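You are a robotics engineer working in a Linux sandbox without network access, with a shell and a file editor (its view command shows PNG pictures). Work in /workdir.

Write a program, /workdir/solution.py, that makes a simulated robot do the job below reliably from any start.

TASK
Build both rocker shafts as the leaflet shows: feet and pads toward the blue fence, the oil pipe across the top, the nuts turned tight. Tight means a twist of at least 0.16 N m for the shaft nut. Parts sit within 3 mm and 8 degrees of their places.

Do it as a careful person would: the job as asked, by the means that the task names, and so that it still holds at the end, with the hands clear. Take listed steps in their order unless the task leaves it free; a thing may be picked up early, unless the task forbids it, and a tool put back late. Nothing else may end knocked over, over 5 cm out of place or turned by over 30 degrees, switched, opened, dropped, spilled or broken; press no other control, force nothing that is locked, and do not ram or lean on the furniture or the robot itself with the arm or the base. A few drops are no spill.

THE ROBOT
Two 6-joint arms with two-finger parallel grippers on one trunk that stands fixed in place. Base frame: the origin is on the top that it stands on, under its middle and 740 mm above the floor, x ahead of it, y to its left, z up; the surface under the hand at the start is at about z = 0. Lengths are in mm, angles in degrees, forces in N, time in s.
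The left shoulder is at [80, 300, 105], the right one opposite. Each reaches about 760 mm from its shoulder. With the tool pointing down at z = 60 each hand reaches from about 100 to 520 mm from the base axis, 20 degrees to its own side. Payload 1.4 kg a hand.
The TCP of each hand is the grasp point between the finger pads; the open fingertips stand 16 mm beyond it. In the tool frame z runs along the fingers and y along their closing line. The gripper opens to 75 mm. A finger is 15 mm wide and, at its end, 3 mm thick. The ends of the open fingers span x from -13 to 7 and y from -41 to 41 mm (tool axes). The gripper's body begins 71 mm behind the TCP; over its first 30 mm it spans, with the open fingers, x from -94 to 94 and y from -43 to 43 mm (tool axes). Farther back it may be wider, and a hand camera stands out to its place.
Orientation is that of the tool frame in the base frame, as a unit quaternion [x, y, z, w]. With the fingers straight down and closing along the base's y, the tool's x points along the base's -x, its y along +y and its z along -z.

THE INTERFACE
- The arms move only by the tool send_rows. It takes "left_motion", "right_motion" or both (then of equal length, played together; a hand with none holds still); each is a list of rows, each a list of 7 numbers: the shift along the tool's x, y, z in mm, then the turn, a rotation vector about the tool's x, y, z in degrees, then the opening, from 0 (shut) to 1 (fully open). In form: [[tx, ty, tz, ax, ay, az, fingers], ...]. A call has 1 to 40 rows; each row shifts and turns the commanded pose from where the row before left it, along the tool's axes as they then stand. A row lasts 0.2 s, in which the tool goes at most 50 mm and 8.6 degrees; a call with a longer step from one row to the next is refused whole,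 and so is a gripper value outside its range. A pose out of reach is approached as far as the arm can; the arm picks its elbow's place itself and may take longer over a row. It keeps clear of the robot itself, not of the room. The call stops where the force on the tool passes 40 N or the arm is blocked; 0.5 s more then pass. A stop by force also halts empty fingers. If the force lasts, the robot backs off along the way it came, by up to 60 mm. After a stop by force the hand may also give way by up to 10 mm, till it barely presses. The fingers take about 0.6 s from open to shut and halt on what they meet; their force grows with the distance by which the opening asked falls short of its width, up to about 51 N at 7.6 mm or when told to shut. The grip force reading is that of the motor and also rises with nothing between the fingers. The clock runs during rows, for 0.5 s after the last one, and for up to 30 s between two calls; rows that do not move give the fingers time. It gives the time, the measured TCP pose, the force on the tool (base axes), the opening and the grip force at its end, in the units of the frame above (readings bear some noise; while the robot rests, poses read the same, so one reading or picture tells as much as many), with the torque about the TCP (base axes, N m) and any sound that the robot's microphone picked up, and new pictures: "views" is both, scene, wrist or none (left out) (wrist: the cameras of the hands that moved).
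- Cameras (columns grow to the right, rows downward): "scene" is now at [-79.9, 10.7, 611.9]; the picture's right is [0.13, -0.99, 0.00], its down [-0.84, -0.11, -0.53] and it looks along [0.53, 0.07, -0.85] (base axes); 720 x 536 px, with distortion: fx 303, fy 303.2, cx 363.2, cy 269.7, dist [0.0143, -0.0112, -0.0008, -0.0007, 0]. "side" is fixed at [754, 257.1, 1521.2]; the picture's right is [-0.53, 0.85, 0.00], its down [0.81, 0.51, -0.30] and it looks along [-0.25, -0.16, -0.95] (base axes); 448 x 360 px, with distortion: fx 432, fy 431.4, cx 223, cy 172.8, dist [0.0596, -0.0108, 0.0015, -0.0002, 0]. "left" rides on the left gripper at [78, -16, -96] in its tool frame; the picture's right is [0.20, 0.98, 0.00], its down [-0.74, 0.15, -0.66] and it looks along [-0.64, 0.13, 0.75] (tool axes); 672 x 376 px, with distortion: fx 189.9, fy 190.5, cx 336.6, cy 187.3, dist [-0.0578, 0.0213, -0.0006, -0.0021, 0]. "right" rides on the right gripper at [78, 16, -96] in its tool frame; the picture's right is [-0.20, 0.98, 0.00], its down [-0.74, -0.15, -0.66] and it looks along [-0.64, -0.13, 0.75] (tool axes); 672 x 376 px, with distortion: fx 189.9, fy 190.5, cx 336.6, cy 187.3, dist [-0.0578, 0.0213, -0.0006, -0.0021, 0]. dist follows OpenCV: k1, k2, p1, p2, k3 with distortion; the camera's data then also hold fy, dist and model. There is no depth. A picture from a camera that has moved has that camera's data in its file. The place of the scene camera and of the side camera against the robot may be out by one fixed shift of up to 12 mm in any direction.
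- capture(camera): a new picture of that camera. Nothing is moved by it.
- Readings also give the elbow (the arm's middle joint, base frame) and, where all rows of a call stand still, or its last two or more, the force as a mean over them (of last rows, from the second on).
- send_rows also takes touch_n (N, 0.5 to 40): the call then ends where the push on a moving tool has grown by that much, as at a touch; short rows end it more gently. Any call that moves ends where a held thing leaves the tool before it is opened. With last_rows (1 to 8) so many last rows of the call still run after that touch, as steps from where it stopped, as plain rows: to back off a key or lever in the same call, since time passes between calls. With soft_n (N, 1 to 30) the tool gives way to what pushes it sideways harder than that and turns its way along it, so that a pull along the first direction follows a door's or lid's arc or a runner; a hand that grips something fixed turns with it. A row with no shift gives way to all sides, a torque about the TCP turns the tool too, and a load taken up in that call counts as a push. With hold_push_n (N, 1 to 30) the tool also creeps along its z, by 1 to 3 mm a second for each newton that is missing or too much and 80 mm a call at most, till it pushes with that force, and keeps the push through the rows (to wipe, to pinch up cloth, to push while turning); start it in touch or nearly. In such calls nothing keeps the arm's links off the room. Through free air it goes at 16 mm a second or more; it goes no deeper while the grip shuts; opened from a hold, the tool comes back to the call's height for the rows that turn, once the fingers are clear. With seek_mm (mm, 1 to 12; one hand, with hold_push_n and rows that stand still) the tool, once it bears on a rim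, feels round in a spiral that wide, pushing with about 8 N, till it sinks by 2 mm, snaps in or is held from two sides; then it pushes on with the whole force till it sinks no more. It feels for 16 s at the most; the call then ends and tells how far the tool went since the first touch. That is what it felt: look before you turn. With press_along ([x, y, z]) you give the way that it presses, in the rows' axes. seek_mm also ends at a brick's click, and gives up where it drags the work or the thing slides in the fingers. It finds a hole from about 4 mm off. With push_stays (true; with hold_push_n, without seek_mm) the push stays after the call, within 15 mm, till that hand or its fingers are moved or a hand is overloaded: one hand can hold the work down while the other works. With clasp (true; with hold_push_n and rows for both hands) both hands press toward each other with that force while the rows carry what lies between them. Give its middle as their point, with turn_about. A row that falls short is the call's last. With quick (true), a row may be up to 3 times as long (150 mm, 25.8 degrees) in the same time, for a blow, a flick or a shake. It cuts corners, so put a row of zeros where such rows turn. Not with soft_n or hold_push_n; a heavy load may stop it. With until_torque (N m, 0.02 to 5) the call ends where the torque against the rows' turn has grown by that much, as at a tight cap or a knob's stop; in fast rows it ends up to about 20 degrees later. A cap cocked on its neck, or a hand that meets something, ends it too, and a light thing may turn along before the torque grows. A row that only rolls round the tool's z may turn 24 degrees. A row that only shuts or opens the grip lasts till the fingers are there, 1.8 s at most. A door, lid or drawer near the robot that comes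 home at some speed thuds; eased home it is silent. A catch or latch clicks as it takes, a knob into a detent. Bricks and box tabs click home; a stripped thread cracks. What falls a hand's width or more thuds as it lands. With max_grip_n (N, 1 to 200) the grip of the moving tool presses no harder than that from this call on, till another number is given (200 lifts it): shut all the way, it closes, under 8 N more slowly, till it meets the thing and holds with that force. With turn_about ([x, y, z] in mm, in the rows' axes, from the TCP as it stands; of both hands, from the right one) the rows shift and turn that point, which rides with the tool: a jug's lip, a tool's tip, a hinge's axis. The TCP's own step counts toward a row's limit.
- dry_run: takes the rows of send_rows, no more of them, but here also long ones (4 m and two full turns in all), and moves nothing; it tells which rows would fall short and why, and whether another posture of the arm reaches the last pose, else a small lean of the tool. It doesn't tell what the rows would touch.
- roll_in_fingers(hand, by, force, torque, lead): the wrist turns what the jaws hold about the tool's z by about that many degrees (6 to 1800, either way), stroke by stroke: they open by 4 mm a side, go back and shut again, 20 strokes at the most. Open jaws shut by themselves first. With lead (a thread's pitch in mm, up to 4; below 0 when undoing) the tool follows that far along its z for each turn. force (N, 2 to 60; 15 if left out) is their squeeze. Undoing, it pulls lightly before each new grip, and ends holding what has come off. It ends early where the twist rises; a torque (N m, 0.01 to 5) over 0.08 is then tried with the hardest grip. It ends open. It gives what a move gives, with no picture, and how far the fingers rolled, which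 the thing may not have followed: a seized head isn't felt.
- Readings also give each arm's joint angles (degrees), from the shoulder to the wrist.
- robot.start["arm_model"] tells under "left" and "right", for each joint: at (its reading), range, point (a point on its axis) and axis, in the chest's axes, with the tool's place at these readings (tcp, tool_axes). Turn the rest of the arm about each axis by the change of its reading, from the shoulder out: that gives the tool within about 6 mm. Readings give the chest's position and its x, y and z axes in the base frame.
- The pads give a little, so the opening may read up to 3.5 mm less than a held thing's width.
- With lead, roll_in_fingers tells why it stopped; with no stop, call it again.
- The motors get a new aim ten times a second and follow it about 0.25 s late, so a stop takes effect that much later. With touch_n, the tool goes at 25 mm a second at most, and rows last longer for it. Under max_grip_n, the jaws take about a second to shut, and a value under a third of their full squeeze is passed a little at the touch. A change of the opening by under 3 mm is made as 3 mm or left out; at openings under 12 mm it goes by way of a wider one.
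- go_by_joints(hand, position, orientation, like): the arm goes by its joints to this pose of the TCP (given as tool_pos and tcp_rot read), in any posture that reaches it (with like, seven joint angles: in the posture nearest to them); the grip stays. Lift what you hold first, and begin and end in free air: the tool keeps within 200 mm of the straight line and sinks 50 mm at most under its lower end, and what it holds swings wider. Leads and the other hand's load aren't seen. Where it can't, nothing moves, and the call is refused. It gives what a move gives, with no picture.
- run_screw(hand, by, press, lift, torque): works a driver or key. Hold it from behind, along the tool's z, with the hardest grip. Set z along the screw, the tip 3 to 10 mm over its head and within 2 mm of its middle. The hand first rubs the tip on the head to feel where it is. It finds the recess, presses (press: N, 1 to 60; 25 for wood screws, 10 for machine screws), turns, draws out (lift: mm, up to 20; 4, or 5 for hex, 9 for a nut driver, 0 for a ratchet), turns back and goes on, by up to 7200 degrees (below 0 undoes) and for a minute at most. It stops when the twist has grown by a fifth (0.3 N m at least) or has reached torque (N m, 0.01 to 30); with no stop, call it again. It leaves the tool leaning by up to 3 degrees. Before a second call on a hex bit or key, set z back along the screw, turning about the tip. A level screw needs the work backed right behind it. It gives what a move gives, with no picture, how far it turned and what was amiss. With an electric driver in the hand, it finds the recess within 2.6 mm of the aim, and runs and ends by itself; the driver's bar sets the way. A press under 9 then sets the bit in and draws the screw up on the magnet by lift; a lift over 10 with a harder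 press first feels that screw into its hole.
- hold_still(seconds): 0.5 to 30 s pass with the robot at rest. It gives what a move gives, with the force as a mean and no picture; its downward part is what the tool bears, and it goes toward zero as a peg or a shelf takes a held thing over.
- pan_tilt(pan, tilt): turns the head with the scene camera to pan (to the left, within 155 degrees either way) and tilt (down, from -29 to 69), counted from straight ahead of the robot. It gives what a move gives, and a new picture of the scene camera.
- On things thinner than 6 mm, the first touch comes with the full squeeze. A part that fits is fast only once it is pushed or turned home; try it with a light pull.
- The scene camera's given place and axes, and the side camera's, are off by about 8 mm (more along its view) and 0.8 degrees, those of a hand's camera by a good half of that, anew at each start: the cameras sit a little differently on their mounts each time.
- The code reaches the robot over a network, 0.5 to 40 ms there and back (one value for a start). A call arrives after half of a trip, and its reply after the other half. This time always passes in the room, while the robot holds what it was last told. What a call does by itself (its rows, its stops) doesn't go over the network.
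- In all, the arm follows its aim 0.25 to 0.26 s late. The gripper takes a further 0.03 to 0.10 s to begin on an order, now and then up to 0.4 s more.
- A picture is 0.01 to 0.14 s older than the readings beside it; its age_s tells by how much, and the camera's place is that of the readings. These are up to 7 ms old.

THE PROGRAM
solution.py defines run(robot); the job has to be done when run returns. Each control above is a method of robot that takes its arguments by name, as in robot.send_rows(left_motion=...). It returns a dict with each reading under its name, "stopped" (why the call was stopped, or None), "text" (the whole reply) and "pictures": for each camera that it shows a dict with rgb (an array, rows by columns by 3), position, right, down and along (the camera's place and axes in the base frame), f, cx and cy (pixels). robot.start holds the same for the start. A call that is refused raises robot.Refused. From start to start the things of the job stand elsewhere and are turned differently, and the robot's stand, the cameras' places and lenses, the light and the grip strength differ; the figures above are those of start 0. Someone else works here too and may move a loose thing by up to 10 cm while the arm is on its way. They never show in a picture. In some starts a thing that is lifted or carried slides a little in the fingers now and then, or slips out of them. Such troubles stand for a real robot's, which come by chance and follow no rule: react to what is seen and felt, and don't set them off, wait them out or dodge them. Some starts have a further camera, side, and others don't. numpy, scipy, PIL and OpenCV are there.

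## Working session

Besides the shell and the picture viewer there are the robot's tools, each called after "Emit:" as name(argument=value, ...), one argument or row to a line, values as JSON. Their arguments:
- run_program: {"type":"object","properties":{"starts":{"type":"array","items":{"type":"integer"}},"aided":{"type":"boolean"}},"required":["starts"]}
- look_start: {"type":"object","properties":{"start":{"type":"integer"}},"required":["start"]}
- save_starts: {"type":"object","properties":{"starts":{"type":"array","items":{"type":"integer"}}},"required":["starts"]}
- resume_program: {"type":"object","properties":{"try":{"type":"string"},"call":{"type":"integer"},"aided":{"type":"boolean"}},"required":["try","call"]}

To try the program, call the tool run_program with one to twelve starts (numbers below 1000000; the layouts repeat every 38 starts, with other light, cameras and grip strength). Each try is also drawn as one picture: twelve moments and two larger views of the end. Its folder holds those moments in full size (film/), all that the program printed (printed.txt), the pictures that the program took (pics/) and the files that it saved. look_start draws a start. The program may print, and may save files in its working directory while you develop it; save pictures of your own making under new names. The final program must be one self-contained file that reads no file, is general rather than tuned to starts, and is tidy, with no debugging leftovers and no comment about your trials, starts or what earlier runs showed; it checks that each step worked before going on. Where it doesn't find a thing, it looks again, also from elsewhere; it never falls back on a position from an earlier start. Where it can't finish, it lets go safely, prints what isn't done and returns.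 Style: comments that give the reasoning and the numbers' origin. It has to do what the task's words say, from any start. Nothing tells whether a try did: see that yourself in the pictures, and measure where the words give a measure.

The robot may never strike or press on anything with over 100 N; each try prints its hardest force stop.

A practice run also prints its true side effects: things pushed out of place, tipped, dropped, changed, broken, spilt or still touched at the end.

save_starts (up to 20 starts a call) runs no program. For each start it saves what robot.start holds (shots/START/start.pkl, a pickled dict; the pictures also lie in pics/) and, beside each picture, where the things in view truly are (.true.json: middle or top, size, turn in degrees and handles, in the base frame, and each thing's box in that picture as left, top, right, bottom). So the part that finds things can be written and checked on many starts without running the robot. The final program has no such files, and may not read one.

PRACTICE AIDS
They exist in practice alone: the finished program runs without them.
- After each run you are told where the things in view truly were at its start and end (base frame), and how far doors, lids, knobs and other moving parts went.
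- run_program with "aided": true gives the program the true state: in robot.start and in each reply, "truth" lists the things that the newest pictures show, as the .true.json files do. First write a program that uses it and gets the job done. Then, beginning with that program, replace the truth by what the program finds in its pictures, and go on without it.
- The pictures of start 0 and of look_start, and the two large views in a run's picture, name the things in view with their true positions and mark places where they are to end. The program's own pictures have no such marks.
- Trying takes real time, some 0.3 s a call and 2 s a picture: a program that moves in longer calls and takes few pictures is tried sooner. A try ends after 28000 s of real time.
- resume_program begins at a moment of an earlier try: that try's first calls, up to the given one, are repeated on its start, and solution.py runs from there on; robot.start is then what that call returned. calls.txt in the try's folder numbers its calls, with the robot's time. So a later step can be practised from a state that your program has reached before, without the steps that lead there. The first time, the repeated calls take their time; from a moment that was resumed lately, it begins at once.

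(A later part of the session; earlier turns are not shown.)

View /workdir/v/m.png

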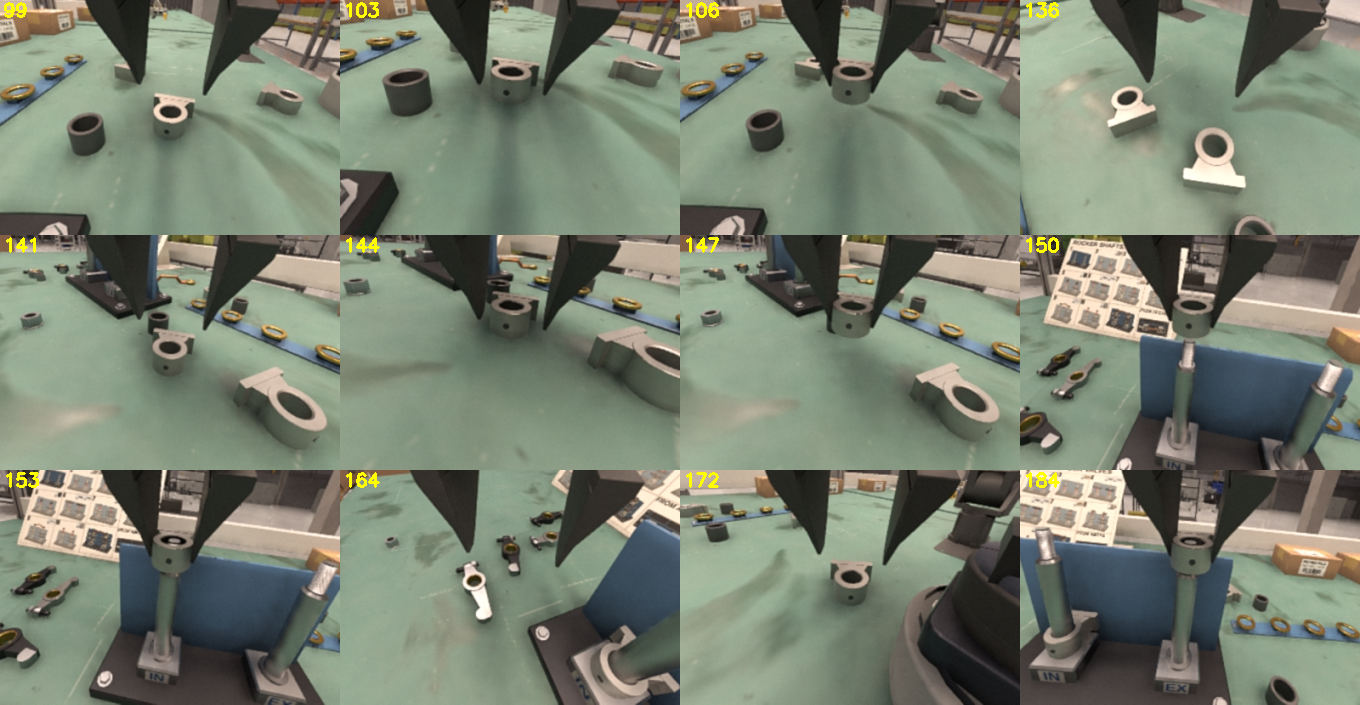

